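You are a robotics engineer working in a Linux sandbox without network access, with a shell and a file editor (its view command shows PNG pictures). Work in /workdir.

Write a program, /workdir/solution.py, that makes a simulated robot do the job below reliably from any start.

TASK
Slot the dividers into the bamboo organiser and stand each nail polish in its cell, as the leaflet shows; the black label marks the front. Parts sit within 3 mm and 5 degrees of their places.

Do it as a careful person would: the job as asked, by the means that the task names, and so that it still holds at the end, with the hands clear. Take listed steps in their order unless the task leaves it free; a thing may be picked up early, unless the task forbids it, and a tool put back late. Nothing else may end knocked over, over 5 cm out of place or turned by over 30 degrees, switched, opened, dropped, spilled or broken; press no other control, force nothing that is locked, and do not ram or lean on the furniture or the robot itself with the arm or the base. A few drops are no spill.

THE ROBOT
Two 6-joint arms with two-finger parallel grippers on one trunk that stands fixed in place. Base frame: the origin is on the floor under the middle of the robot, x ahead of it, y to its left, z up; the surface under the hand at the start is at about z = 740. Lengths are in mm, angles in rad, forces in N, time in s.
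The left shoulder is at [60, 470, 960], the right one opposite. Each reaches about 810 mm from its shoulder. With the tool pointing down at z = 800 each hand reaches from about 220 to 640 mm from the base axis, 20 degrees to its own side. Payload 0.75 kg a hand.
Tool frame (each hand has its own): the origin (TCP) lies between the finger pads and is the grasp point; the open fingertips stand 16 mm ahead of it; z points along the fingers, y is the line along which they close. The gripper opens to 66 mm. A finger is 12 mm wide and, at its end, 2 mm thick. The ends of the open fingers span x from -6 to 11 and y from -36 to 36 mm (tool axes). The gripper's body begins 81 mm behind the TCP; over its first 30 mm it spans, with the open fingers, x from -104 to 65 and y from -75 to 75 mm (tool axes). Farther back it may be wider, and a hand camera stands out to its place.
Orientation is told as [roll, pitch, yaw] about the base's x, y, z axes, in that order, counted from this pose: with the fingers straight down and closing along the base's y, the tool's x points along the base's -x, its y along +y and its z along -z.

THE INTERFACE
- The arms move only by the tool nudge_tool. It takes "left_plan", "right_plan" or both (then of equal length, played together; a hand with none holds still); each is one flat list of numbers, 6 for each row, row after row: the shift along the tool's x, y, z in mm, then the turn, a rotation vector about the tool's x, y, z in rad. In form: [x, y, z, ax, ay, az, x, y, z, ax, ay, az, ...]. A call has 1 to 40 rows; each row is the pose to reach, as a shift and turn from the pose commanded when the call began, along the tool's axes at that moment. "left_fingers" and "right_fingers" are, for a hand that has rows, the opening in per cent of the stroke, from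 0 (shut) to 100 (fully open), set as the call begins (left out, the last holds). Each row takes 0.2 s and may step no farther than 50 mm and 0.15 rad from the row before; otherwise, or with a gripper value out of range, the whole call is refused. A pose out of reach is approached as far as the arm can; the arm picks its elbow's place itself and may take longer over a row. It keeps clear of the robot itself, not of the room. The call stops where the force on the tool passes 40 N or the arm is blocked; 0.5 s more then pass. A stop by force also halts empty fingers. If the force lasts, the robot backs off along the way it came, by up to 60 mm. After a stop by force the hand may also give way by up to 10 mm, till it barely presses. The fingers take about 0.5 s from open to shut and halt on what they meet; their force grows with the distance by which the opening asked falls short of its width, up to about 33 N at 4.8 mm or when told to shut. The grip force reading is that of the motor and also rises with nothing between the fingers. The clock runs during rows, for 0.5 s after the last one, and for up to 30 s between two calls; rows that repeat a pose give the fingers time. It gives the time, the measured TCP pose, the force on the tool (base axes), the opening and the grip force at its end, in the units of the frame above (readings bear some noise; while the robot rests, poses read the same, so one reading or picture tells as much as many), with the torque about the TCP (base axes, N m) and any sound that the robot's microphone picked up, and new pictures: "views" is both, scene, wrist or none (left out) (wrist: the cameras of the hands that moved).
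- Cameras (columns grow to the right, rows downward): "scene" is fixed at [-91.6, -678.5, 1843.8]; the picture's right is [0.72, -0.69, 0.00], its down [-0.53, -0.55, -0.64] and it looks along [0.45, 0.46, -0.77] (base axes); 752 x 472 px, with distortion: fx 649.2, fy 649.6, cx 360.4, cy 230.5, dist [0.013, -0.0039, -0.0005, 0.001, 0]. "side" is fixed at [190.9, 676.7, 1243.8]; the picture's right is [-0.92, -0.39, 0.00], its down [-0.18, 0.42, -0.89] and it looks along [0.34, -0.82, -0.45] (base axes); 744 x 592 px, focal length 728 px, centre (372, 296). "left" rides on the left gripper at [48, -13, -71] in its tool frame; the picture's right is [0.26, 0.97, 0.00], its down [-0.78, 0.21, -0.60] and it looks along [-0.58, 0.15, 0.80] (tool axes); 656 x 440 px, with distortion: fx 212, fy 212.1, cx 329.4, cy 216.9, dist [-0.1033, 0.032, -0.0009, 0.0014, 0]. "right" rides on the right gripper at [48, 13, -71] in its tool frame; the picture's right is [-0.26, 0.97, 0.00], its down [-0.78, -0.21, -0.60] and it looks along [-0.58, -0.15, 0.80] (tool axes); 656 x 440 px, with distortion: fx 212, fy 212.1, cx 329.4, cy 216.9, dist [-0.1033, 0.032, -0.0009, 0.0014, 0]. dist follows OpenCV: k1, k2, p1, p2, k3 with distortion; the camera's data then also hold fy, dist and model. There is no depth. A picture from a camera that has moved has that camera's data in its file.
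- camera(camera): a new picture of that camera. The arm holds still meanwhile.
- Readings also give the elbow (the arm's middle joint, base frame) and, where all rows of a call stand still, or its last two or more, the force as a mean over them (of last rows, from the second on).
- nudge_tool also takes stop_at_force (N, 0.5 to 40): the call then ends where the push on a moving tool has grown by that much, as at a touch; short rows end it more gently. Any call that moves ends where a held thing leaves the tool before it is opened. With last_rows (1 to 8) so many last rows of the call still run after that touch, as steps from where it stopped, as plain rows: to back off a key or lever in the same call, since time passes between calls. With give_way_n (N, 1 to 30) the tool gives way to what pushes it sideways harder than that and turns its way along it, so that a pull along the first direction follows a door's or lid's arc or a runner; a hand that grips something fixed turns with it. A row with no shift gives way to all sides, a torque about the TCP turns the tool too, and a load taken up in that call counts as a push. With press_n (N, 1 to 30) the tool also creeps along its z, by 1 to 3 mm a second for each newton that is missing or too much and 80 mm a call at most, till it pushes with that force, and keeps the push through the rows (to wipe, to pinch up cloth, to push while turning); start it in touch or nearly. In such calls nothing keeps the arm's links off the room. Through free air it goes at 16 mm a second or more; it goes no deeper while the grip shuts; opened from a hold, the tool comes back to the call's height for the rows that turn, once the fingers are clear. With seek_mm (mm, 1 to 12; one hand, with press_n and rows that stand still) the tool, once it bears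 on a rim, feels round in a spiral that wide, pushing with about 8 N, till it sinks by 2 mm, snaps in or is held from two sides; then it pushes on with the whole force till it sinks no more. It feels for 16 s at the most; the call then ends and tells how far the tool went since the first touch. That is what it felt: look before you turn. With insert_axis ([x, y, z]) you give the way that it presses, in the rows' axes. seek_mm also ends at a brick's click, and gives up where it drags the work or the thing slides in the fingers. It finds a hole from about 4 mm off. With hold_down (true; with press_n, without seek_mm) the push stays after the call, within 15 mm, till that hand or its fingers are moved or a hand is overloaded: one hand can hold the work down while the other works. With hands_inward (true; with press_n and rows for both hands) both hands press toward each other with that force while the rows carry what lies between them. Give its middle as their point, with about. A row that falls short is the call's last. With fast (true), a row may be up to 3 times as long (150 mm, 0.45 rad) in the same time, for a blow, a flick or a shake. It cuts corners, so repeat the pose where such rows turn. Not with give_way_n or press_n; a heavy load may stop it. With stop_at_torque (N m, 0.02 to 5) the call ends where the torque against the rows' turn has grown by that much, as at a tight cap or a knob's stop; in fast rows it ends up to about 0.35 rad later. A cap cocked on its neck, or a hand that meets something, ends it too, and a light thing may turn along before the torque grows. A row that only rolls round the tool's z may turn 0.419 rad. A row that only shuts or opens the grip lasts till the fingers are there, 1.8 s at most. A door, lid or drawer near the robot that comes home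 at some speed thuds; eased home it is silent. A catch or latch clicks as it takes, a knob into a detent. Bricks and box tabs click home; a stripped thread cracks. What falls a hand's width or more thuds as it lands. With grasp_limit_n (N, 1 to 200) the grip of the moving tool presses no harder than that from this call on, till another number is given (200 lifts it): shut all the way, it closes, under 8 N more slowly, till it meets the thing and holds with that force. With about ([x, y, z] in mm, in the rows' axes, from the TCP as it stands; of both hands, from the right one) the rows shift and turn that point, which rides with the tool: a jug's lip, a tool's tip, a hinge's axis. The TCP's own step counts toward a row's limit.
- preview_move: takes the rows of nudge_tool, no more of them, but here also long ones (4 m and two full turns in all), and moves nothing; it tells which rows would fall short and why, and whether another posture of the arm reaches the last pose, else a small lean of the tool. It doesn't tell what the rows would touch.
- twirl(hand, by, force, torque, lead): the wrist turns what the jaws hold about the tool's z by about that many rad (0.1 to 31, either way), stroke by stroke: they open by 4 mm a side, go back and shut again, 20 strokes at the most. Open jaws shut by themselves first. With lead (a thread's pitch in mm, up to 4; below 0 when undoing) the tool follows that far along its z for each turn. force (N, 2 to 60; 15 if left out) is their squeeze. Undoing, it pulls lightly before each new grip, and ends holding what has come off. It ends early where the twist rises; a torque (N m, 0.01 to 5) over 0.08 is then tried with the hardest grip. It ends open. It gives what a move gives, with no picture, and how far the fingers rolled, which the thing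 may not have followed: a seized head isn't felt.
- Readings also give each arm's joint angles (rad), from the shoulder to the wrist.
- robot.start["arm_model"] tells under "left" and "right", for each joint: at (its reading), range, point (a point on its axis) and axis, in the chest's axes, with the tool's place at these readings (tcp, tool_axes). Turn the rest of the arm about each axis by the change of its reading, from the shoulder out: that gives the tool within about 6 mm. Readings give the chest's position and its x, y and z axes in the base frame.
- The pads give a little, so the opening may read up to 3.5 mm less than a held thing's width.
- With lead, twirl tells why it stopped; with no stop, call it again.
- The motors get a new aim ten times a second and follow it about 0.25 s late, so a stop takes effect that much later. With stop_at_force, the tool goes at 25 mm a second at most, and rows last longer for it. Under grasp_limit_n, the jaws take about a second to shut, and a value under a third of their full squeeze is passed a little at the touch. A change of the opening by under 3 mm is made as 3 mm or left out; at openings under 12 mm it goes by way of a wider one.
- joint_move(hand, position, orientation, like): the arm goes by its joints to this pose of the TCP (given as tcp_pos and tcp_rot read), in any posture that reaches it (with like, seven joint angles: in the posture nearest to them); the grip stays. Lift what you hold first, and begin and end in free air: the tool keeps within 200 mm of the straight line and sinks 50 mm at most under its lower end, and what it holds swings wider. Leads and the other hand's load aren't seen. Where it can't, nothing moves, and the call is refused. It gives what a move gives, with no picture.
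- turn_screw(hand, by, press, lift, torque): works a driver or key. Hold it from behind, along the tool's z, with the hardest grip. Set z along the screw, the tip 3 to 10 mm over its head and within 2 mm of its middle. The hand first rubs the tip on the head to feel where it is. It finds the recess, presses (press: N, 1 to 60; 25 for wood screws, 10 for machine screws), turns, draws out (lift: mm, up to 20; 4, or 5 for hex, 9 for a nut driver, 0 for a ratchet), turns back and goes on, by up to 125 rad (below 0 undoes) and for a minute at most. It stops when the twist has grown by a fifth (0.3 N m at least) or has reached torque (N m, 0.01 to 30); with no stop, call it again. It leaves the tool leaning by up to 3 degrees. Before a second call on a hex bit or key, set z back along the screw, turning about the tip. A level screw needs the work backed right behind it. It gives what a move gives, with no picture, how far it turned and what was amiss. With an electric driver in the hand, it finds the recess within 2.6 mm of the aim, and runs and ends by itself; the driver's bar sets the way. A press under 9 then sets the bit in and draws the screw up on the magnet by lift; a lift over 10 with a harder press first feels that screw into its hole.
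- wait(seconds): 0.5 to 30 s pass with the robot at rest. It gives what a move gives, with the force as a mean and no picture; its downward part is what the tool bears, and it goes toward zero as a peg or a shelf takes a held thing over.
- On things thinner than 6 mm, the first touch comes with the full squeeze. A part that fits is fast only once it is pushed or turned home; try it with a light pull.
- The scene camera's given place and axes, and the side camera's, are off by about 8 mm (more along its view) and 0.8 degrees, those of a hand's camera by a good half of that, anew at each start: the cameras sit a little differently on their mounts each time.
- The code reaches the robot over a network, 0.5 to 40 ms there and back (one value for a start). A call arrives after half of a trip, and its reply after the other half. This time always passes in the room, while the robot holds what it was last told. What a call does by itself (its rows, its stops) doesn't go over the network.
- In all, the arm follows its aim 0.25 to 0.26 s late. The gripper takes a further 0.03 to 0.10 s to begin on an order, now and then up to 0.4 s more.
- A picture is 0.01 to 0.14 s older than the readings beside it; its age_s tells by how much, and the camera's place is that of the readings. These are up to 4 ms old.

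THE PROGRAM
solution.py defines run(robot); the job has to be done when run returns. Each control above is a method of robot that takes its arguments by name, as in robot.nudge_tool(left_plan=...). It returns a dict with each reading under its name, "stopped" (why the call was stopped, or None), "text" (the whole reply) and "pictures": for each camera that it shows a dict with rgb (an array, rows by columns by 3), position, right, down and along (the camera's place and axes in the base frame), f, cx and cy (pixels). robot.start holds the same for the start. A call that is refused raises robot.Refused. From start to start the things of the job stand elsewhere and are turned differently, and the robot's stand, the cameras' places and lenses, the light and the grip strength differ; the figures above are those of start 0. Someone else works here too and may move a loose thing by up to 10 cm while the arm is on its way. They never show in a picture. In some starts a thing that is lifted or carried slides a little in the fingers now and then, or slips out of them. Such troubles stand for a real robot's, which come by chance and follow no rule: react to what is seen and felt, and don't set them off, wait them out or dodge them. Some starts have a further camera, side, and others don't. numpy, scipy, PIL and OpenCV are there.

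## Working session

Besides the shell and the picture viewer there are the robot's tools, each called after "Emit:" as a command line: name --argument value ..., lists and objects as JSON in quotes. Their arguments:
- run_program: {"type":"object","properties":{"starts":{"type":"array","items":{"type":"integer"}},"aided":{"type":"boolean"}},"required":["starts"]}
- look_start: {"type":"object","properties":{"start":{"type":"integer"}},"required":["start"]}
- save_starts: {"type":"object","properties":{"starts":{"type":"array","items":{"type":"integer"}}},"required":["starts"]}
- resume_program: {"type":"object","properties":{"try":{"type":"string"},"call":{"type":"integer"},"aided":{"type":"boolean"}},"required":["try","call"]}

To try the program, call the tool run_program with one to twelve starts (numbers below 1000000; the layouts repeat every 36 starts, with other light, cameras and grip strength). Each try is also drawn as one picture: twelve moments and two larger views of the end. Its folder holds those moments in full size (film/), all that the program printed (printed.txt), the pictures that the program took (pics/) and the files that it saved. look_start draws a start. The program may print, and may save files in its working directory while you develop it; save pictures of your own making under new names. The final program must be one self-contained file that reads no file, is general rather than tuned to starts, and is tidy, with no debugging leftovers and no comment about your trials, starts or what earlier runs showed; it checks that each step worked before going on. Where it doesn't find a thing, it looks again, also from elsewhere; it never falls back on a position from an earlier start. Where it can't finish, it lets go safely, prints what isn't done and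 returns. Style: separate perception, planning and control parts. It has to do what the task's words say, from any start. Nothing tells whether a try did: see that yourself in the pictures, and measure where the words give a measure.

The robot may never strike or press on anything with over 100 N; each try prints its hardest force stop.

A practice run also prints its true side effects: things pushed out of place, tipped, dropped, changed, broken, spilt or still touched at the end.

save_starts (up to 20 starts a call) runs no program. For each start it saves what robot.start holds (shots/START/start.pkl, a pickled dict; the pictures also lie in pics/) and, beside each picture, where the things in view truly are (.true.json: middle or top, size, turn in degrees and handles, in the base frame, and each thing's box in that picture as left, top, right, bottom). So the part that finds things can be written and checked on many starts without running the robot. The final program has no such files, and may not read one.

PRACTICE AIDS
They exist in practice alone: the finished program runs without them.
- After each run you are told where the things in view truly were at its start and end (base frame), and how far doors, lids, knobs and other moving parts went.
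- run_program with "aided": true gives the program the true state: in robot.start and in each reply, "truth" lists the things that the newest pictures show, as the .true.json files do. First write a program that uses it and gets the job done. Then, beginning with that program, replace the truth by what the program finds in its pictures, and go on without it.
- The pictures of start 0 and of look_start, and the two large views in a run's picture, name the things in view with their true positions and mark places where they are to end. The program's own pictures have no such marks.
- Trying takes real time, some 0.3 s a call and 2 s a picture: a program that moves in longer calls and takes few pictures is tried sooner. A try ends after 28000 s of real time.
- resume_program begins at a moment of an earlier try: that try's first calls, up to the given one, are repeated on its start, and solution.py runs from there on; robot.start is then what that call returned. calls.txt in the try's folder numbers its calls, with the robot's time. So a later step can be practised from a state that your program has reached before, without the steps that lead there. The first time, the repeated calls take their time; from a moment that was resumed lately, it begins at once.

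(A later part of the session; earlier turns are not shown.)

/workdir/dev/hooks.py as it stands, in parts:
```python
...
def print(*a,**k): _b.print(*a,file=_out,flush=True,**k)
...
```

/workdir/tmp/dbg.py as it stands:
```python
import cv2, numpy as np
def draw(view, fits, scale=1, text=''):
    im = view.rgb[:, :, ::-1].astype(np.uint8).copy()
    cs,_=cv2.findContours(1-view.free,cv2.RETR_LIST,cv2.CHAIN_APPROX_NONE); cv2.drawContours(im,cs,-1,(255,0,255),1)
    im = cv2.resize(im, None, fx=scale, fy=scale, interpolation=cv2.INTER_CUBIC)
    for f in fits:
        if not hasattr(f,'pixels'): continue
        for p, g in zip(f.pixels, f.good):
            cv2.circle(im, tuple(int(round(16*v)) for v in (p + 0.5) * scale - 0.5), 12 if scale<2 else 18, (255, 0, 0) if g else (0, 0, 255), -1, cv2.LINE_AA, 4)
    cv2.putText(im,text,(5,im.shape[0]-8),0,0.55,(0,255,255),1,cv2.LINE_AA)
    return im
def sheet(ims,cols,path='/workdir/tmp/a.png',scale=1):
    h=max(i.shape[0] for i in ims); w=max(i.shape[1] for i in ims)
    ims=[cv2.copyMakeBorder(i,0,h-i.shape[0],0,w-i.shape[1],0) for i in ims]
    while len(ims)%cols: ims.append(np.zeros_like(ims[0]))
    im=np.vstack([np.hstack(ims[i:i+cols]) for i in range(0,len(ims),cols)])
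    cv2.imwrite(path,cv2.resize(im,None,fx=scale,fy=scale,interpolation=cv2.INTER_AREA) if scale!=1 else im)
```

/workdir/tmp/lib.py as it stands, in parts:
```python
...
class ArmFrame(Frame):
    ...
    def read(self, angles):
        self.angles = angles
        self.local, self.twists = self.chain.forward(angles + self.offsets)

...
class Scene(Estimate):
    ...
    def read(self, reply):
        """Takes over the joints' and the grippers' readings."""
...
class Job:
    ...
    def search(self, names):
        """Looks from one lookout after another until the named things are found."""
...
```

```bash
cd /workdir && cat tmp/ins.sh; cat tmp/plans.py; cat tmp/rp.py; cat tmp/calls.py; bash tmp/ins.sh 021_start0 021_start26 | cut -c1-150 | tail -120
```

```text
#!/bin/bash
for r in "$@"; do echo "== $r"; grep -h "along\|TROUBLE.*divider\|TROUBLE.*reach\|t=.*put_div" /workdir/runs/$r/dbg.txt | cut -c1-90 | sed 's/      put_divider/ /; s/ F \[.*//' | awk '{ if ($0 ~ /^\[/ && $0 !~ /TROUBLE/) printf "\n%s", $0; else printf " |%s", $0}' | sed 's/  */ /g; s/along/a/g; s/side/s/g; s/ up/ u/g; s/put_divider divider/D/; s/\[[0-9]*\] TROUBLE a [a-z]* divider//g; s/is_seated/S/; s/does not//; s/ t=[0-9]*//; s/\[ /[/g; s/ \]/]/g' | cut -c1-210; echo; done
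from rp import *
import time
L=pickle.load(open('layouts.pkl','rb'))
r=Run('016_start1'); sc,v=r.scene(7); ch=sc.chains
B={'blue':(-76,-223),'orange':(-12,-223),'purple':(52,-223),'green':(116,-223),'yellow':(-76,-297),'pink':(-12,-297),'red':(52,-297)}
seen=set()
for s,(o,rk,ry) in L.items():
    if len(sys.argv)>1 and str(s) not in sys.argv[1:]: continue
    O=flat_pose(*o,740,0); R=flat_pose(*rk,740,ry if abs(ry)<0.3 else np.radians(ry))
    feet={c:np.array([o[0]+b[0],o[1]+b[1],745]) for c,b in B.items()}; F=np.array(list(feet.values()))[:,:2]
    tray=rectangle(pose((*(F.max(0)+F.min(0))/2,0)),np.ptp(F,axis=0)/2+41); obs=[rectangle(R,RACK_HALF),tray]
    cur=O; out='%2d %s'%(s,o); tl=[]
    for k,st in enumerate(['long','short','bottles']):
        if stage_efforts(ch,cur,st).max()>MOST_EFFORT:
            M=SlideMap(ch,cur,obs); p=M.workplace(['long','short','bottles'][k:]); p=None if p is None else M.path(p)
            if p is None: out+=' NONE'; break
            cur=p[-1]; out+=' %s->(%.0f,%.0f,%.0f) %d/%d c%.0f'%(st,*cur[:2,3],np.degrees(yaw_of(cur)),plan_wall_grips(ch,p)[1],len(p),clearance(p,obs).min())
        if st!='bottles':
            for n,(kind,slot) in zip([n for n in DIVIDER_KINDS if DIVIDER_KINDS[n]==st],[x for x in SLOTS if x[0]==st]):
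                g=plan_divider(ch['left'],kind,R@RACK_PLACES[n],cur@slot); tl.append('X' if g is None else '%.0f'%np.degrees(np.arccos(-g[2,2])))
        else:
            tl.append('|')
            for c in CELLS:
                k_=list(CELLS).index(c); caps=np.vstack([apply(pose(feet[d]) if i>k_ else cur@CELLS[d],BottleShape(d).surface()) for i,d in enumerate(CELLS) if d!=c]+[apply(cur,ORGANISER.surface())])
                T,tu=plan_bottle(ch['right'],pose(feet[c]),cur@CELLS[c],caps); P=cur@CELLS[c]@tu@inverse(pose(feet[c]))@T; tl.append('%.0f/%.0f/%.0f/c%.0f%s'%(np.degrees(np.arccos(-T[2,2])),np.degrees(np.arctan2(T[1,2],T[0,2])),np.degrees(yaw_of(tu)),max(crowding(T[None],44,caps),crowding(P[None],32,caps))[0],'X' if ch['right'].posture(T) is None or ch['right'].posture(P) is None else ''))
    p=SlideMap(ch,cur,obs).path(O); out+=' miss %.0f'%np.linalg.norm(gap(p[-1],O)); out+=' back %s'%(None if p is None else '%d/%d'%(plan_wall_grips(ch,p)[1],len(p)))
    key=(tuple(o),)
    if key not in seen or o[1]<-80 or 'X' in ''.join(tl) or 'NONE' in out or 'None' in out: print(out,' '.join(tl))
    seen.add(key)
# replay helper: restores the scene at a look of a run
import sys, pickle, json, glob, copy
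sys.path.insert(0,'/workdir/tmp')
from lib import *
import lib
from dbg import *
np.set_printoptions(precision=2,suppress=True,linewidth=200)
class Run:
    def __init__(s,name):
        s.dir=glob.glob('/workdir/runs/%s*'%name)[0]; s.d=pickle.load(open(s.dir+'/log.pkl','rb'))
        s.looks={l[0]:l for l in s.d['looks']}; s.order=[l[0] for l in s.d['looks']]
        s.files=sorted(f for f in glob.glob(s.dir+'/pics/*.png') if not f.split('/')[-1].startswith('000'))
    def pic(s,f):
        p=json.load(open(f[:-4]+'.json')); p['rgb']=cv2.imread(f)[:,:,::-1].copy(); return p
    def start(s):
        st=dict(s.d['start']); st['pictures']={f.split('_')[-1][:-4]:s.pic(f) for f in sorted(glob.glob(s.dir+'/pics/000_*.png'))}; return st
    def picture(s,n): return s.pic(s.files[s.order.index(n)])
    def truth(s,n): return s.d['log'][n-1][2].get('truth')
    def scene(s,n):
        sc=Scene(s.start()); _,cam,frames,cov,angles,opening,shapes=s.looks[n][:7]
        sc.frames={}
        for k,(v,t) in frames.items():
            f=object.__new__(getattr(lib,t)); f.__dict__.update(v)
            if t=='ArmFrame': f.chain=sc.chains[k.split()[0]]
            sc.frames[k]=f
        sc.covariance=cov.astype(float); sc.angles=dict(angles); sc.opening=dict(opening)
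        sc.shapes={k:(ORGANISER if k=='organiser' else BottleShape(k) if k in CELLS else DIVIDERS[DIVIDER_KINDS[k]]) for k in shapes}
        return sc,sc.view(s.picture(n),cam)
import sys,pickle,glob,numpy as np
d=pickle.load(open(glob.glob('/workdir/runs/%s*/log.pkl'%sys.argv[1])[0],'rb')); s=sys.argv[4] if len(sys.argv)>4 else 'left'
for i in range(int(sys.argv[2]),int(sys.argv[3])+1):
    k,kw,o=d['log'][i-1]
    if k=='camera': print(i,'camera',kw['camera']); continue
    print(i,k[:5],len(kw.get(s+'_plan',[]))//6,'rows',{a:round(b,1) for a,b in kw.items() if 'fingers' in a or 'limit' in a},'t',o['time'],o[s+'_tcp_pos'],o[s+'_tcp_rot'],'F',o[s+'_ft_force'],'w',o[s+'_gripper_width'],'g',o[s+'_grasp_force'],(o['stopped'] or '')[:70],[l for l in o['text'].split('\n') if not l.startswith(('left','right','chest','time','stopped'))])
== 021_start0

[44] D 2 | a 2.7 s [0. -1.4] u [19.9 38.6] | a -0.3 s [-0.2 -1.1] u [-4.1 -0.5] |  find its first groove
[54] D 2 | a 1.3 s [1.5 0.6] u [24. 42.3] | a 1.4 s [0.1 2.8] u [-11.5 7.4] | a -0.5 s [0.4 0.5] u [-8.5 6.6] | a -1.1 s [-1.6 -0.5] u [-8.8 -9.4] | S
[80] D 4 | a 1.8 s [0.2 1.] u [12.4 41.7] | is not over its slot
[85] D 4 | a 4.3 s [0.3 0.3] u [24.8 45.6] | a 2.1 s [-0.2 -1.2] u [-8.5 4.6] | a 0.1 s [-0.5 -0.4] u [-9.6 5.1] | a -0.1 s [-0.8 -0.5] u [-10.1 -7.7]
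[111] D 6 | a 5.1 s [1.6 -0.8] u [22.5 43.] | a 1.9 s [1.3 1.2] u [-11.3 4.8] | a -1.9 s [1.3 0.9] u [-8.2 5.9] | a 2.3 s [0.3 0.3] u [-9.1 -0.8] |  f
[125] D 6 | a 2.2 s [-0.2 0.3] u [23.4 42.3] | a 1.5 s [0.9 -1.] u [-11.3 5.3] | a -2.7 s [1.3 0.6] u [-10.5 3.] | a 5.0 s [-2.5 2.1] u [-10.3 0.5] | 
[139] D 6 | a 2.6 s [0.1 -0.5] u [25.2 44.5] | a 1.5 s [0.8 -1.5] u [-10.2 4.1] | a 0.3 s [1.3 0.1] u [-9.3 6.6] | a -0.3 s [0.2 -0.6] u [-10.4 -7.5] 
[167] D 6 | a -4.2 s [-0.1 1.6] u [18.4 34.] | is not over its slot
[172] D 6 | a 1.4 s [0.6 -0.6] u [24.2 41.1] | a 1.9 s [1.4 -1.7] u [-10.2 5.9] | a -0.1 s [1.6 0.9] u [-8.9 7.4] | a 0.2 s [0.3 -0.6] u [-13.1 -5.8] 
[212] D 1 | a 1.7 s [1.3 0.2] u [25. 44.7] | a 1.6 s [1.7 1.4] u [-11.9 8.] | a -0.2 s [0.6 1.2] u [-7.5 6.1] | a -0.7 s [0.1 -1.6] u [-7.5 -6.6] | S 
[238] D 3 | a 2.3 s [-0.7 -1.2] u [21.4 44.] | a 8.6 s [-0.2 1.7] u [-9.6 7.3] | a 2.9 s [0.6 2.] u [-6. 9.5] | a 5.3 s [-0.3 -0.8] u [-9.6 -6.4] | S 
[267] D 3 | a -2.9 s [1. 0.6] u [21.2 37.] | a 3.4 s [-0.4 1.3] u [-8.9 8.] | a 0.5 s [0.3 1.9] u [-9.5 5.5] | a 0.5 s [-1.5 -1.6] u [-11.4 -3.4] | S 
[293] D 5 | a 2.2 s [0.2 -0.8] u [22. 44.5] | a 7.9 s [-0.1 2.] u [-8.5 2.4] | a 6.3 s [1. 4.9] u [-7.7 6.5] | a 7.4 s [-1.3 -1.7] u [-9.4 -5.9] | S a
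[322] D 5 | a -3.8 s [-1.1 -1.3] u [22.5 38.6] | a 2.4 s [-0.2 3.] u [-10.9 7.5] | a 0.7 s [-0.7 -0.3] u [-8.3 6.8] | a 0.5 s [-0.4 -1.2] u [-7.7 -4.8
[348] D 7 | a 4.8 s [1.9 1.7] u [21.4 38.6] | a -2.5 s [0.5 -0.4] u [-1. -14.3] |  find its first groove
[358] D 7 |[358] TROUBLE the left hand cannot reach [317. -83. 851.]
[358] D 7 |[358] TROUBLE the left hand cannot reach [317. -83. 851.]
[358] D 7 |[358] TROUBLE the left hand cannot reach [317. -83. 851.]
[358] D 7 |[358] TROUBLE the left hand cannot reach [317. -83. 851.]
[358] D 7 |[358] TROUBLE the left hand cannot reach [317. -83. 851.]
[358] D 7 |[358] TROUBLE the left hand cannot reach [317. -83. 851.]
[358] D 7 |[358] TROUBLE the left hand cannot reach [317. -83. 851.]

== 021_start26

[41] D 2 | a 5.0 s [-1.4 0.2] u [21.6 42.1] | a 0.6 s [-0.2 0.4] u [-11.4 3.7] | a -0.6 s [0.5 -0.2] u [-7.1 7.5] | a 0.2 s [-1.3 -0.5] u [-11.8 -3.7]
[67] D 4 | a 2.2 s [-1.4 -1.6] u [21.5 41.7] | a -0.0 s [0.9 0.3] u [-3.1 -1.9] |  find its first groove
[77] D 4 | a 3.4 s [-0.2 -0.3] u [24.9 44.2] | a 1.2 s [0.1 -0.1] u [-8.5 4.2] | a 0.1 s [0.3 -0.] u [-8.5 6.9] | a -0.1 s [-0.3 -0.4] u [-7.1 -8.4] |
[103] D 6 | a 3.1 s [1.4 -0.4] u [19.2 40.3] | a 1.3 s [0.7 -2.3] u [-11.7 6.] | a 0.9 s [0.3 -0.2] u [-10.3 6.5] | a 0.6 s [0.5 0.3] u [-9.3 -8.2] | 
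[158] D 1 | a -2.1 s [1.7 -3.2] u [23.4 50.3] | is not over its slot
[163] D 1 | a 1.6 s [-2.1 -1.6] u [25.8 42.6] | a -3.8 s [-0.8 0.4] u [-12.2 2.] | a -3.2 s [-0.3 -0.9] u [-10.5 2.4] | a -0.5 s [-1.2 0.1] u [-16.3 1
[177] D 1 | a 3.2 s [0.2 0.2] u [24.5 42.1] | a 1.2 s [-0.1 1.6] u [-12.1 4.] | a -4.1 s [0.1 1.] u [-11. 1.1] | a -0.5 s [-1.4 -1.1] u [-5.4 1.1] |  
[191] D 1 | a 2.5 s [1. 1.] u [25.8 44.2] | a 2.5 s [-2.1 -0.5] u [-7.2 11.3] | a -0.4 s [-0.4 0.6] u [-5.9 9.1] | a 0.5 s [-2.1 -0.1] u [-4. 0.4] |  
[205] D 1 | a 2.9 s [-0.3 0.5] u [25.4 43.7] | a 0.2 s [-1.5 -1.5] u [-9.4 7.] | a -1.1 s [0.6 -0.4] u [-7.7 5.9] |[215] TROUBLE the left hand cannot 
[216] D 1 | a 3.1 s [0.3 1.8] u [21.4 39.6] | a 2.1 s [0.8 1.6] u [-10.1 7.7] | a -1.4 s [0.4 0.8] u [-9. 4.9] |[226] TROUBLE the left hand cannot rea
[227] D 1 | a 2.1 s [-0.3 1.1] u [22.7 39.6] | a 1.3 s [0.8 2.] u [-10.3 5.2] | a -2.9 s [0.7 0.1] u [-8.1 4.7] | a 0.5 s [-0.3 -1.] u [-3.7 0.] |  fi
[241] D 1 | a 1.8 s [1.8 1.5] u [21.8 42.6] | a 0.3 s [1.4 1.2] u [-11.6 8.6] | a -0.9 s [0.3 0.8] u [-7.7 6.2] |[251] TROUBLE the left hand cannot re
```

```bash
cd /workdir && sed -n '/^\[238\]/,/^\[267\]/p' runs/021_start0/dbg.txt | cut -c1-170; cat tmp/dbg.py tmp/mont.py
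```

```text
[238] t=371 put_divider divider 3
   [241] right: orgr 0.87/508 s0.6 
   [242] left : orgr 0.94/1415 s2.1 
   [241] right: div3 0.54/123 s0.5 | div3 true-est [-1.1  0.5  0.4] tilt 6
   [242] left : div3 0.76/131 s0.9 | div3 true-est [-1.   0.4  0.4] tilt 6
      put_divider along 2.3 side [-0.7 -1.2] up [21.4 44. ] F [1.4, -3.3, 5.3]
   [246] right: orgr 0.87/456 s0.3 
   [247] left : orgr 0.92/1353 s1.2 
   [246] right: div3 0.63/115 s0.8 | div3 true-est [-5.1  0.8 -1. ] tilt 4
   [247] left : div3 0.81/124 s1.2 | div3 true-est [-5.1  0.6 -0.8] tilt 4
      put_divider along 8.6 side [-0.2  1.7] up [-9.6  7.3] F [2.2, -7.3, 4.5]
      put_divider along 2.9 side [0.6 2. ] up [-6.   9.5] F [10.0, -16.4, -6.9]
   [250] right: orgr 0.86/446 s2.4 
   [251] left : orgr 0.92/1333 s1.4 
   [250] right: div3 0.78/108 s0.8 | div3 true-est [-5.6  0.9 -0.2] tilt 0
   [251] left : div3 0.83/128 s1.1 | div3 true-est [-5.5  1.   0. ] tilt 0
      put_divider along 5.3 side [-0.3 -0.8] up [-9.6 -6.4] F [-1.8, 9.3, 4.4]
   [255] right: orgr 0.84/683 s0.4 div3 0.85/124 s0.3 | div3 true-est [-4.   0.3 -0.4] tilt 0
   [256] left : orgr 0.91/1592 s0.8 div3 0.87/199 s0.6 | div3 true-est [-4.   0.4 -0.5] tilt 0
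      is_seated   along 4.6 side [-0.  0.] up [-39.8 -39.2] F [-1.1, 1.6, -7.9]
[256] TROUBLE a short divider does not go all the way down
[256] t=399 recover
   [258] right: orgr 0.84/726 s0.5 div3 0.87/124 s0.2 | div3 true-est [-4.   0.4 -0.5] tilt 0
   [259] left : orgr 0.91/1608 s0.8 div3 0.90/184 s0.4 | div3 true-est [-4.   0.4 -0.5] tilt 0
      is_seated   along 4.5 side [-0.  0.] up [-39.8 -39.2] F [-1.6, 1.2, -8.4]
[259] t=401 take_divider divider 3
   [261] left : orgr 0.92/1588 s0.6 
   [263] left : orgr 0.89/1454 s1.0 
[267] t=412 put_divider divider 3
import cv2, numpy as np
def draw(view, fits, scale=1, text=''):
    im = view.rgb[:, :, ::-1].astype(np.uint8).copy()
    cs,_=cv2.findContours(1-view.free,cv2.RETR_LIST,cv2.CHAIN_APPROX_NONE); cv2.drawContours(im,cs,-1,(255,0,255),1)
    im = cv2.resize(im, None, fx=scale, fy=scale, interpolation=cv2.INTER_CUBIC)
    for f in fits:
        if not hasattr(f,'pixels'): continue
        for p, g in zip(f.pixels, f.good):
            cv2.circle(im, tuple(int(round(16*v)) for v in (p + 0.5) * scale - 0.5), 12 if scale<2 else 18, (255, 0, 0) if g else (0, 0, 255), -1, cv2.LINE_AA, 4)
    cv2.putText(im,text,(5,im.shape[0]-8),0,0.55,(0,255,255),1,cv2.LINE_AA)
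    return im
def sheet(ims,cols,path='/workdir/tmp/a.png',scale=1):
    h=max(i.shape[0] for i in ims); w=max(i.shape[1] for i in ims)
    ims=[cv2.copyMakeBorder(i,0,h-i.shape[0],0,w-i.shape[1],0) for i in ims]
    while len(ims)%cols: ims.append(np.zeros_like(ims[0]))
    im=np.vstack([np.hstack(ims[i:i+cols]) for i in range(0,len(ims),cols)])
    cv2.imwrite(path,cv2.resize(im,None,fx=scale,fy=scale,interpolation=cv2.INTER_AREA) if scale!=1 else im)
import sys, cv2, numpy as np, os
# usage: mont.py cols scale files...
cols=int(sys.argv[1]); sc=float(sys.argv[2]); fs=sys.argv[3:]
ims=[]
for f in fs:
    im=cv2.imread(f); im=cv2.resize(im,None,fx=sc,fy=sc,interpolation=cv2.INTER_CUBIC if sc>1 else cv2.INTER_AREA)
    cv2.putText(im,os.path.basename(f)[:-4],(5,18),0,0.6,(0,0,255),2); ims.append(im)
h=max(i.shape[0] for i in ims); w=max(i.shape[1] for i in ims)
ims=[cv2.copyMakeBorder(i,0,h-i.shape[0],0,w-i.shape[1],0) for i in ims]
while len(ims)%cols: ims.append(np.zeros_like(ims[0]))
cv2.imwrite('/workdir/tmp/a.png',np.vstack([np.hstack(ims[i:i+cols]) for i in range(0,len(ims),cols)]))
```

```bash
cd /workdir && python tmp/mont.py 2 0.9 runs/021_start0/d241.jpg runs/021_start0/d242.jpg runs/021_start0/d246.jpg runs/021_start0/d247.jpg && python tmp/calls.py 021_start0 239 254 | cut -c1-170
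```

```text
239 nudge 19 rows {} t 375.6 [273.4, 15.4, 856.5] [-0.056, -0.211, 0.121] F [-4.8, 14.1, 0.1] w 3.7 g 33.3  []
240 nudge 5 rows {} t 377.2 [271.8, 15.0, 842.7] [-0.054, -0.211, 0.123] F [1.4, -3.3, 5.3] w 3.7 g 33.3  []
241 camera right
242 camera left
243 nudge 5 rows {} t 379.4 [272.3, 15.4, 830.5] [-0.052, -0.194, 0.124] F [0.4, -3.2, 4.4] w 3.7 g 33.0  []
244 nudge 4 rows {} t 380.7 [272.6, 15.9, 825.1] [-0.056, -0.192, 0.127] F [1.0, -3.3, 3.9] w 3.7 g 33.5  []
245 nudge 19 rows {} t 385.1 [274.9, 16.7, 809.4] [-0.054, -0.197, 0.136] F [2.2, -7.3, 4.5] w 3.7 g 33.1  []
246 camera right
247 camera left
248 nudge 6 rows {} t 387.4 [269.4, 17.1, 812.6] [-0.054, -0.19, 0.136] F [10.0, -16.4, -6.9] w 3.7 g 32.9  []
249 nudge 19 rows {} t 391.8 [270.6, 15.2, 805.0] [-0.049, -0.115, 0.124] F [-1.8, 9.3, 4.4] w 3.7 g 33.4  []
250 camera right
251 camera left
252 nudge 11 rows {} t 395.1 [270.8, 15.5, 774.5] [-0.05, -0.108, 0.133] F [3.0, 2.5, 7.6] w 3.7 g 33.0  []
253 nudge 4 rows {'left_fingers': 30.3} t 396.5 [266.3, 14.6, 772.0] [-0.047, -0.103, 0.131] F [0.5, -1.0, 3.9] w 19.8 g 0.1  []
254 nudge 9 rows {} t 398.8 [265.5, 14.1, 853.9] [-0.051, -0.098, 0.126] F [-1.1, 1.6, -7.9] w 19.8 g 0.0  []
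```

View /workdir/tmp/a.png

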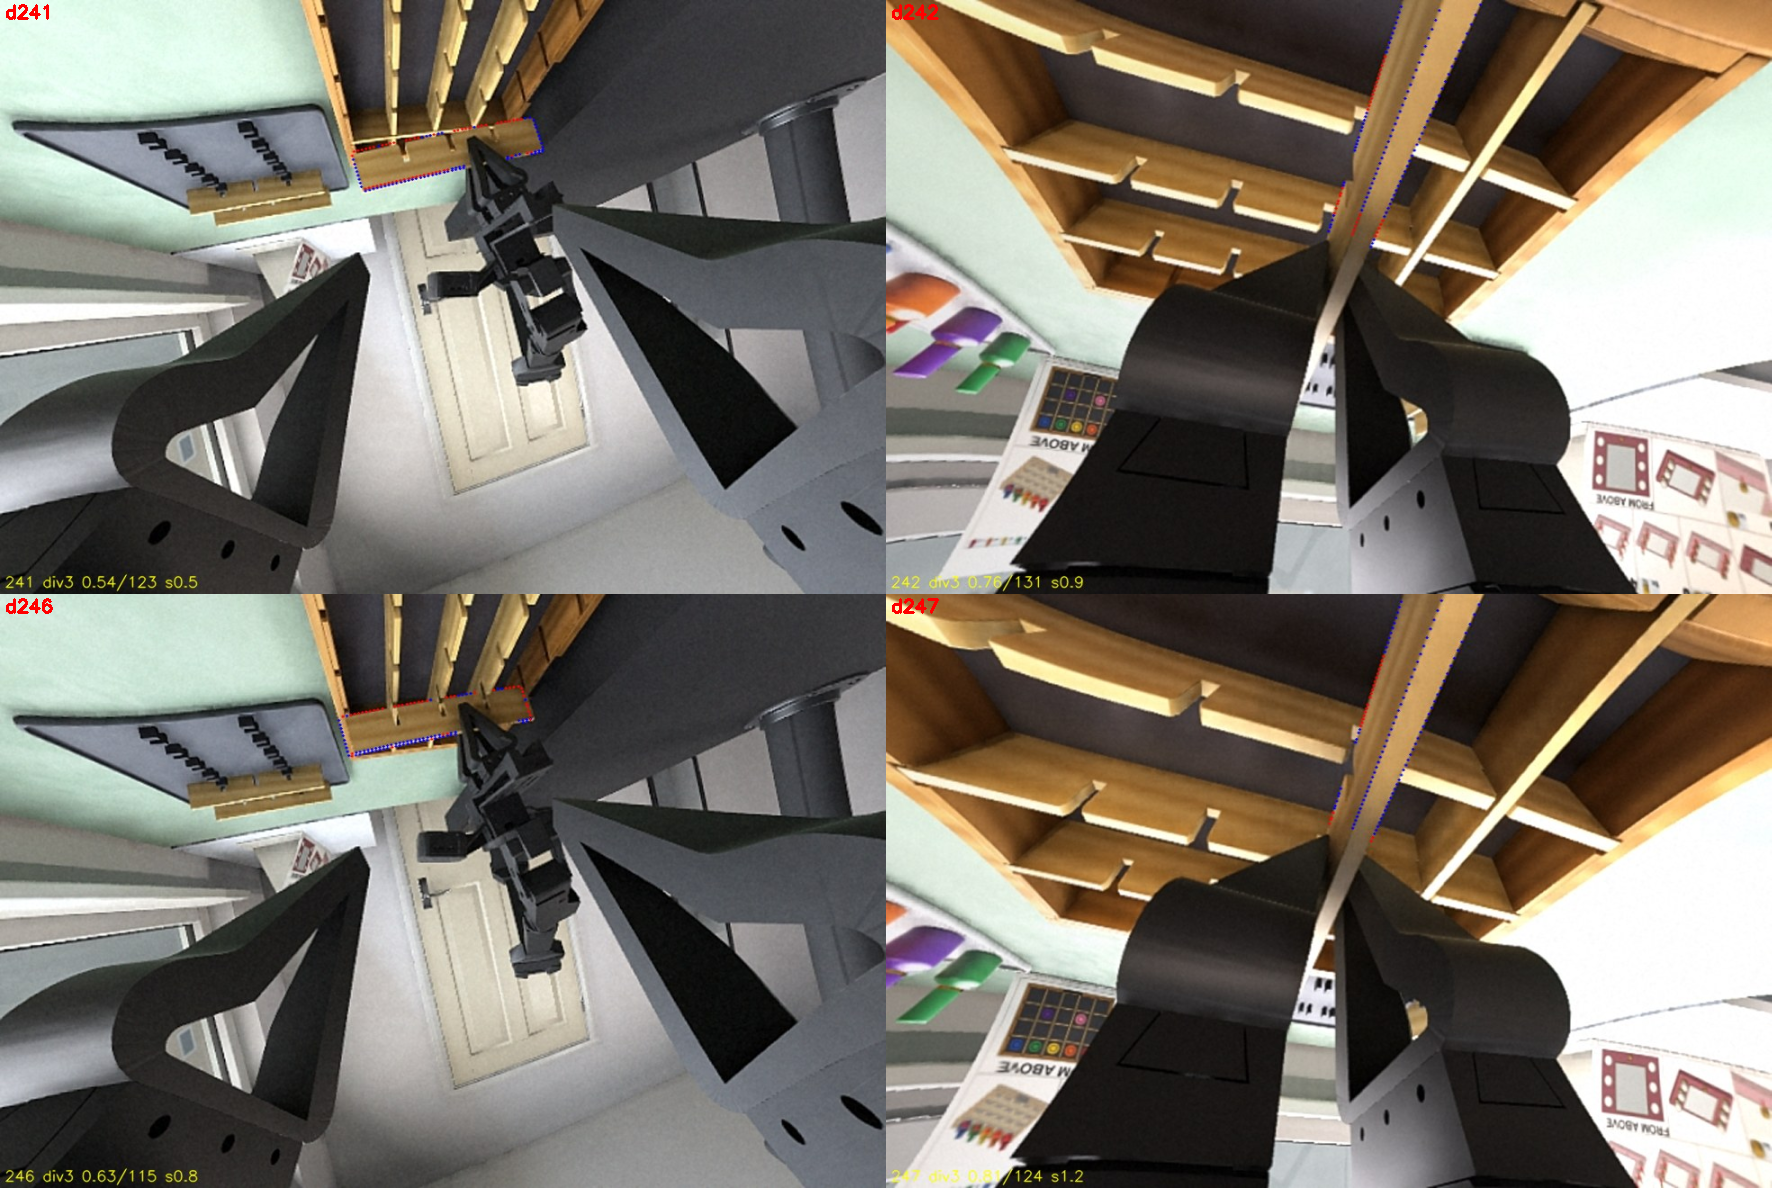

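```bash
cd /workdir && cat > tmp/t8.py <<'EOF'
import re,sys,glob,numpy as np
for run in sys.argv[1:]:
    L=open('/workdir/runs/%s/dbg.txt'%run).read().split('\n'); out='';err=None;sh=None;name=None
    for l in L:
        m=re.search(r'put_divider divider (\d)',l)
        if m: name=int(m.group(1)); out+='\n%s %s%d'%(l.split()[0],'SL'[name%2==0],name); continue
        m=re.search(r'(right|left ): div\d ([\d.]+)/.*true-est \[(.*?)\]',l)
        if m:
            v=np.array(m.group(3).split(),float); err=(-v[1] if name%2==0 else v[0]) if name else None
            if m.group(1)=='right': sh=m.group(2)
        m=re.search(r'put_divider along (\S+) side \[(.*?)\] up \[(.*?)\]',l)
        if m:
            u=np.array(m.group(3).split(),float); s=np.array(m.group(2).split(),float)
            out+=' | %s a%5.1f%s s%4.1f,%4.1f u%3.0f,%3.0f'%(sh or '    ',float(m.group(1)),'%+5.1f'%err if err is not None else '',*s,*u); sh=None; err=None
        if 'TROUBLE' in l and 'divider' in l: out+=' !'+l.split()[-2]
    print(run,out)
EOF
python tmp/t8.py 021_start0 021_start2 021_start5 021_start6 018_start1 018_start3 | cut -c1-190
```

```text
021_start0 
[44] L2 | 0.88 a  2.7 -0.5 s 0.0,-1.4 u 20, 39 | 0.99 a -0.3 -0.1 s-0.2,-1.1 u -4, -0 !first
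[54] L2 | 0.86 a  1.3 +0.5 s 1.5, 0.6 u 24, 42 | 0.94 a  1.4 +0.5 s 0.1, 2.8 u-12,  7 |      a -0.5 s 0.4, 0.5 u -8,  7 | 0.99 a -1.1 +1.1 s-1.6,-0.5 u -9, -9
[80] L4 | 0.80 a  1.8 +0.5 s 0.2, 1.0 u 12, 42 !its
[85] L4 | 0.80 a  4.3 +0.1 s 0.3, 0.3 u 25, 46 | 0.98 a  2.1 -0.1 s-0.2,-1.2 u -8,  5 |      a  0.1 s-0.5,-0.4 u-10,  5 | 0.99 a -0.1 -0.0 s-0.8,-0.5 u-10, -8
[111] L6 | 0.85 a  5.1 -0.1 s 1.6,-0.8 u 22, 43 | 0.96 a  1.9 +0.7 s 1.3, 1.2 u-11,  5 |      a -1.9 s 1.3, 0.9 u -8,  6 | 0.97 a  2.3 +0.1 s 0.3, 0.3 u -9, -1 !second
[125] L6 | 0.86 a  2.2 +0.1 s-0.2, 0.3 u 23, 42 | 0.96 a  1.5 -0.5 s 0.9,-1.0 u-11,  5 |      a -2.7 s 1.3, 0.6 u-10,  3 | 0.99 a  5.0 -0.5 s-2.5, 2.1 u-10,  0 !second
[139] L6 | 0.88 a  2.6 +0.5 s 0.1,-0.5 u 25, 44 | 0.96 a  1.5 -0.0 s 0.8,-1.5 u-10,  4 |      a  0.3 s 1.3, 0.1 u -9,  7 | 0.99 a -0.3 +0.7 s 0.2,-0.6 u-10, -8 !way
[167] L6 | 0.90 a -4.2 +0.8 s-0.1, 1.6 u 18, 34 !its
[172] L6 | 0.97 a  1.4 +0.5 s 0.6,-0.6 u 24, 41 | 0.97 a  1.9 +0.9 s 1.4,-1.7 u-10,  6 |      a -0.1 s 1.6, 0.9 u -9,  7 | 0.99 a  0.2 -0.4 s 0.3,-0.6 u-13, -6
[212] S1 | 0.67 a  1.7 +1.1 s 1.3, 0.2 u 25, 45 | 0.51 a  1.6 +0.2 s 1.7, 1.4 u-12,  8 |      a -0.2 s 0.6, 1.2 u -8,  6 | 0.66 a -0.7 +0.1 s 0.1,-1.6 u -8, -7
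[238] S3 | 0.54 a  2.3 -1.0 s-0.7,-1.2 u 21, 44 | 0.63 a  8.6 -5.1 s-0.2, 1.7 u-10,  7 |      a  2.9 s 0.6, 2.0 u -6, 10 | 0.78 a  5.3 -5.5 s-0.3,-0.8 u-10, -6 !way
[267] S3 | 0.57 a -2.9 -0.8 s 1.0, 0.6 u 21, 37 | 0.65 a  3.4 +0.1 s-0.4, 1.3 u -9,  8 |      a  0.5 s 0.3, 1.9 u-10,  6 | 0.81 a  0.5 -0.3 s-1.5,-1.6 u-11, -3
[293] S5 | 0.54 a  2.2 +0.1 s 0.2,-0.8 u 22, 44 | 0.63 a  7.9 -8.1 s-0.1, 2.0 u -8,  2 |      a  6.3 s 1.0, 4.9 u -8,  6 | 0.81 a  7.4 -8.1 s-1.3,-1.7 u -9, -6 !way
[322] S5 | 0.61 a -3.8 -1.3 s-1.1,-1.3 u 22, 39 | 0.59 a  2.4 -1.1 s-0.2, 3.0 u-11,  8 |      a  0.7 s-0.7,-0.3 u -8,  7 | 0.84 a  0.5 -1.2 s-0.4,-1.2 u -8, -5
[348] S7 | 0.59 a  4.8 -3.8 s 1.9, 1.7 u 21, 39 | 0.69 a -2.5 -3.6 s 0.5,-0.4 u -1,-14 !first
[358] S7
[358] S7
[358] S7
[358] S7
[358] S7
[358] S7
[358] S7
021_start2 
[28] L2 | 0.70 a  3.5 +0.2 s 0.3,-0.7 u 23, 45 | 0.71 a  0.6 +0.6 s-0.8,-1.5 u-12,  5 |      a -0.2 s-1.4,-1.7 u-11,  4 | 0.68 a  0.1 -0.4 s-0.5, 0.8 u-11,-10
[54] L4 | 0.66 a  1.8 -0.9 s 0.6,-0.8 u 22, 41 | 0.72 a  0.4 -1.0 s 1.6,-0.2 u-10,  6 |      a -0.5 s 0.7,-1.3 u -6,  9 | 0.71 a  0.0 -0.4 s 1.2,-0.1 u-13, -4
[80] L6 | 0.43 a  4.1 +0.2 s 0.0,-1.8 u 11, 52 !its
[85] L6 | 0.50 a  0.7 -0.7 s-2.4,-0.6 u 22, 38 | 0.60 a  1.3 -0.3 s-0.0,-1.5 u-11,  5 |      a -0.8 s-1.1,-2.9 u -8,  5 | 0.66 a  3.1 -0.9 s 0.4, 5.8 u-10,  1 !second
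[99] L6 | 0.43 a  3.3 -0.8 s 0.1,-0.0 u 22, 43 | 0.62 a -0.5 -0.7 s 0.6, 0.0 u -4,  0 |      a -0.1 s 1.4, 0.1 u -6, 10 | 0.62 a -1.1 -0.3 s 1.5, 3.2 u -4,  0 !second
[113] L6 | 0.35 a -0.4 -0.7 s-0.0, 0.6 u 20, 37 | 0.64 a  0.4 -0.8 s 0.1, 0.5 u -8,  5 |      a  0.4 s 0.1, 0.2 u -8,  7 | 0.62 a  1.4 -0.2 s 0.7, 0.3 u-10, -1 !second
[127] L6 | 0.47 a  3.0 -1.6 s 0.6,-0.6 u 22, 42 | 0.62 a -0.5 +0.3 s 0.8, 1.9 u -4,  2 !first
[137] L6 | 0.36 a  1.6 -1.3 s-2.3,-1.4 u 23, 41 | 0.64 a  0.6 -0.2 s 0.7, 2.2 u -8,  4 |      a  0.3 s-0.6,-0.5 u -8,  6 | 0.64 a  1.1 -0.5 s 0.4,-0.7 u -8, -7
[163] S1 | 0.68 a  1.7 +0.8 s 1.7, 0.0 u 23, 42 | 0.59 a  0.4 +0.8 s-0.0,-1.6 u-10,  5 |      a -1.0 s 0.1,-1.0 u -9,  5 | 0.64 a -0.9 +0.7 s-0.2,-0.0 u -9, -4
[189] S3 | 0.62 a  2.2 +1.0 s-0.2,-1.2 u 24, 44 | 0.75 a  1.2 +1.4 s 1.2, 0.7 u-11,  5 |      a -1.1 s-0.2,-1.1 u-10,  4 | 0.85 a -1.4 +1.3 s 0.5, 0.1 u -8, -7
[215] S5 | 0.64 a  1.6 +1.1 s-0.6,-0.5 u 24, 44 | 0.72 a  3.0 +0.4 s 0.8, 1.4 u-13,  6 |      a -1.0 s-0.5,-0.4 u -9,  5 | 0.88 a -1.1 +0.8 s-0.3, 0.1 u-10, -5
[241] S7 | 0.62 a -0.0 +1.8 s-0.1,-0.4 u 25, 43 | 0.62 a  4.0 +1.1 s 0.6, 1.1 u-12,  8 |      a  2.4 s 0.5, 1.7 u -9,  6 | 0.86 a -1.0 +1.1 s 0.2,-0.0 u-10, -6
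021_start5 
[27] L2 | 0.58 a  2.6 +1.2 s-0.1, 0.7 u 16, 46 !its
[32] L2 | 0.61 a  2.8 +1.2 s 1.3, 1.1 u 24, 42 | 0.72 a -0.2 +1.6 s-1.6,-1.1 u-12,  4 |      a -0.6 s 0.2,-0.0 u -8,  6 | 0.68 a  0.7 -0.3 s-0.7, 0.2 u -9, -2 !second
[46] L2 | 0.61 a  1.1 -0.6 s 0.6,-1.3 u 25, 43 | 0.66 a  1.5 -0.1 s-1.1,-1.3 u -9,  6 |      a -0.1 s-1.2,-2.7 u-11,  2 | 0.70 a  0.1 +1.4 s-0.8, 5.6 u -9, -0 !second
[60] L2 | 0.56 a  1.1 +0.8 s 1.7, 0.1 u 27, 45 | 0.65 a  3.9 +1.2 s-2.3,-2.2 u-10,  7 |      a -1.4 s-1.1,-2.3 u -9,  4 | 0.68 a  0.0 +0.7 s-0.8, 0.0 u-10, -8
[86] L4 | 0.58 a  6.1 -3.3 s 0.5, 1.2 u 22, 41 | 0.54 a -0.6 -3.4 s-0.3, 1.0 u -4, -0 !first
[96] L4 | 0.60 a -2.6 +0.5 s-0.4,-0.4 u 24, 36 | 0.69 a  0.5 +0.1 s-0.6, 0.4 u-10,  7 |      a -0.1 s-0.4,-0.9 u -6,  8 | 0.68 a -0.3 +0.7 s-0.3,-1.3 u -9, -7
[122] L6 | 0.34 a  3.8 -0.6 s 2.1, 1.4 u 21, 44 | 0.60 a  0.7 -0.9 s 0.7, 3.3 u-10,  2 |      a  0.5 s 0.0,-1.2 u -9,  5 | 0.62 a  0.3 -0.4 s-0.0, 0.3 u-12, -6
[148] S1 | 0.60 a  1.4 +2.7 s 0.5,-0.1 u 23, 42 | 0.45 a  1.6 +3.4 s 0.7,-0.4 u-11,  8 |      a -1.8 s-0.2,-0.3 u -9,  4 | 0.78 a -1.4 +3.2 s-0.4,-0.3 u -9, -9
[174] S3 | 0.59 a  1.8 +2.3 s-1.5,-1.5 u 20, 40 | 0.71 a  2.1 +2.5 s 1.0,-1.1 u-10,  9 |      a -0.4 s-1.1,-1.4 u -6,  9 | 0.83 a -1.3 +2.3 s-1.0,-0.6 u -9, -4
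[200] S5 | 0.61 a  0.1 +2.1 s 3.1, 1.2 u 18, 38 | 0.73 a  1.7 +2.2 s 0.4, 0.5 u-13,  7 |      a -2.7 s 0.6,-0.1 u-11,  2 | 0.63 a -2.5 +1.2 s-0.1, 0.3 u-12,-11
[226] S7 | 0.79 a  0.6 +1.1 s-0.4,-1.9 u 23, 43 | 0.73 a  3.1 +1.0 s 0.1, 0.9 u-11,  7 |      a -2.2 s-0.3,-0.6 u-10,  3 | 0.61 a -1.8 +1.1 s-0.1,-0.3 u-11, -9
021_start6 
[27] L2 | 0.72 a  1.7 -0.7 s-0.1,-0.3 u 22, 41 | 0.71 a  0.3 -0.3 s-0.8,-4.2 u-11,  3 |      a -0.3 s-0.8,-2.9 u-11,  3 | 0.70 a -0.2 -0.6 s 0.2, 0.6 u-10, -9
[53] L4 | 0.63 a  4.3 +0.4 s 2.8, 1.8 u 23, 44 | 0.70 a  4.6 -0.3 s-2.3,-1.8 u-11,  8 |      a  3.0 s-2.3,-1.7 u-10,  7 | 0.71 a  4.1 -0.1 s 1.0, 1.7 u-12,  1 !second
[67] L4 | 0.61 a  1.9 -0.3 s-0.4, 1.6 u 23, 42 | 0.70 a  0.1 -0.2 s 0.9, 0.5 u -8,  4 |      a  0.1 s 0.9,-0.1 u -6,  8 | 0.67 a -0.2 -0.4 s 0.1,-0.7 u-11, -6
[93] L6 | 0.41 a  3.8 -0.7 s-0.1,-1.5 u 20, 41 | 0.60 a  0.8 -1.0 s 0.7, 1.2 u -8,  3 |      a  0.7 s 0.5,-0.0 u -8,  8 | 0.62 a  0.2 -0.2 s 0.4,-0.4 u -9, -8
[119] S1 | 0.61 a  2.8 -0.9 s 1.2, 0.3 u 24, 43 | 0.44 a  3.1 -1.2 s 1.8, 1.9 u-12,  8 |      a -0.1 s 0.4, 0.3 u -9,  5 | 0.59 a -0.1 -1.2 s 0.4, 0.6 u -9, -8
[145] S3 | 0.59 a -0.2 +0.9 s-2.3,-2.0 u 25, 40 | 0.75 a -0.5 +1.4 s-0.0,-0.0 u-13,  6 |      a -2.0 s 0.1,-0.1 u -9,  5 | 0.79 a -1.8 +1.5 s 0.1,-0.7 u -9, -8
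[171] S5 | 0.55 a  1.6 +0.1 s 2.4, 0.9 u 21, 42 | 0.72 a  1.6 +1.7 s 0.0, 2.9 u-11,  8 |      a -1.7 s-0.6,-1.0 u -9,  5 | 0.81 a -1.8 +2.1 s 0.0, 0.2 u -9, -9
[197] S7 | 0.70 a -2.7 +0.7 s 1.0,-1.6 u 30, 30 !its
[202] S7 | 0.65 a  2.7 +0.7 s 0.6, 0.1 u 22, 42 | 0.63 a  3.5 +0.6 s 0.2, 2.2 u-10, 10 |      a -1.6 s-0.3, 0.9 u -8,  5 | 0.83 a -1.5 +0.4 s 0.4,-0.0 u -7, -8
018_start1 
[30] L2 | 0.70 a  3.9 +0.3 s 1.4,-0.2 u 23, 45 | 0.70 a  1.7 +0.2 s-0.5,-0.2 u-10,  7 |      a -1.2 s-2.0,-1.0 u-10,  3 | 0.68 a -0.3 -0.5 s-0.8, 0.2 u-12,-12
[56] L4 | 0.63 a  4.0 +0.2 s 0.5,-0.6 u 18, 40 | 0.70 a  0.9 -0.3 s 0.4, 0.5 u-11,  7 |      a -0.1 s-0.9,-0.4 u -9,  5 | 0.69 a -0.2 -0.3 s 0.0,-0.8 u-12, -6
[82] L6 | 0.40 a  5.1 -0.7 s 1.7,-0.1 u 20, 46 | 0.34 a  0.8 -0.7 s-0.2,-1.1 u -8,  4 |      a  0.7 s-0.4,-1.3 u -7,  8 | 0.64 a  0.3 +0.6 s 0.2, 0.0 u -8, -7
[108] S1 | 0.62 a  1.7 +0.3 s 2.1,-0.1 u 25, 46 | 0.44 a  3.8 +0.4 s 1.2, 1.6 u-13, 10 |      a -1.8 s 1.3, 1.0 u -9,  5 | 0.86 a -1.7 +0.2 s 0.2,-0.5 u -8,-10
[134] S3 | 0.61 a  0.9 +0.6 s-0.2, 0.6 u 25, 41 | 0.68 a  3.1 +0.9 s 1.0, 1.8 u-12, 10 |      a -1.5 s-0.2,-0.3 u -8,  6 | 0.61 a -1.4 +1.0 s-0.1,-0.6 u -9, -9
[160] S5 | 0.58 a  1.2 +1.2 s 1.3, 1.7 u 22, 41 | 0.69 a  2.8 +1.1 s-0.2, 0.8 u-11, 10 |      a -1.3 s 0.5, 0.9 u-10,  3 | 0.61 a -1.9 +1.2 s 0.8, 0.1 u-10,-10
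[186] S7 | 0.75 a  2.1 +1.5 s-0.8,-1.1 u 24, 42 | 0.76 a  1.7 +1.7 s 0.6, 1.1 u-13,  6 |      a -1.6 s 0.8, 1.9 u-12,  1 | 0.59 a -1.8 +1.3 s 0.6,-1.0 u-12,-10
018_start3 
[27] L2 | 0.70 a  3.2 +0.2 s 0.2,-0.0 u 22, 45 | 0.72 a  1.1 +0.0 s-1.6,-3.8 u-12,  4 |      a -0.9 s-1.7,-1.9 u-11,  3 | 0.72 a -0.8 +1.0 s-1.3, 0.3 u-11,-11
[53] L4 | 0.61 a  2.2 +0.8 s 1.3, 0.8 u 20, 42 | 0.69 a  0.3 +0.0 s-0.4,-0.7 u -9,  5 |      a -0.7 s-0.4,-1.6 u -9,  4 | 0.70 a  0.2 -1.1 s 0.5, 0.9 u-10, -9
[79] L6 | 0.45 a  2.8 -0.6 s 1.8,-0.5 u 20, 44 | 0.60 a  0.5 -0.0 s 0.3,-1.2 u-11,  5 |      a -0.1 s-0.6,-2.5 u-10,  4 | 0.66 a  1.3 +0.1 s 0.2, 2.5 u-18,  1 !second
[93] L6 | 0.47 a  4.1 -1.0 s-1.0,-2.0 u 23, 43 | 0.57 a  0.0 +0.2 s-0.1, 3.6 u -5,  3 |      a  0.7 s-0.0, 1.0 u-10,  5 | 0.64 a -0.1 +0.1 s 0.5,-0.7 u-10, -8
[119] S1 | 0.62 a -0.0 +1.7 s 2.0, 1.4 u 24, 43 | 0.45 a  3.7 +2.5 s 0.3, 1.0 u-11, 10 |      a  0.4 s 0.7, 2.1 u -9,  5 | 0.71 a  0.2 +1.5 s-0.8,-1.4 u-14, -1 !second
[133] S1 | 0.49 a  1.7 +1.5 s-0.1,-1.9 u 23, 40 | 0.43 a  0.8 +2.2 s 0.4, 0.2 u-13,  4 |      a -0.1 s-0.5,-1.3 u -9,  6 | 0.71 a -1.5 +2.1 s 0.3, 0.1 u-12, -6
[159] S3 | 0.54 a  3.1 -0.0 s-2.7,-3.3 u 23, 44 | 0.81 a -0.1 +1.5 s 0.2, 0.2 u -5, -0 |      a -1.2 s 0.0, 0.7 u -8,  4 | 0.76 a -1.4 +0.6 s-0.4,-0.3 u-10, -8
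[185] S5 | 0.62 a -3.0 +1.6 s 3.4, 3.2 u 29, 31 !its
[190] S5 | 0.56 a  2.5 +2.3 s-1.2,-1.0 u 26, 41 | 0.69 a  0.9 +1.6 s 0.1, 0.2 u-12,  8 |      a -1.5 s 0.0, 2.2 u-10,  4 | 0.85 a -1.7 +2.1 s 0.4,-0.5 u-11, -7
[216] S7 | 0.55 a  1.3 -1.1 s 0.7, 0.1 u 26, 29 !its
[221] S7 | 0.61 a -1.2 +0.8 s-1.3, 0.0 u 27, 41 | 0.72 a  4.2 +1.2 s 0.9, 0.8 u-10,  4 |      a -0.2 s-0.4,-1.0 u-10,  2 | 0.85 a -1.4 +0.6 s-0.3,-0.6 u-10, -8
```

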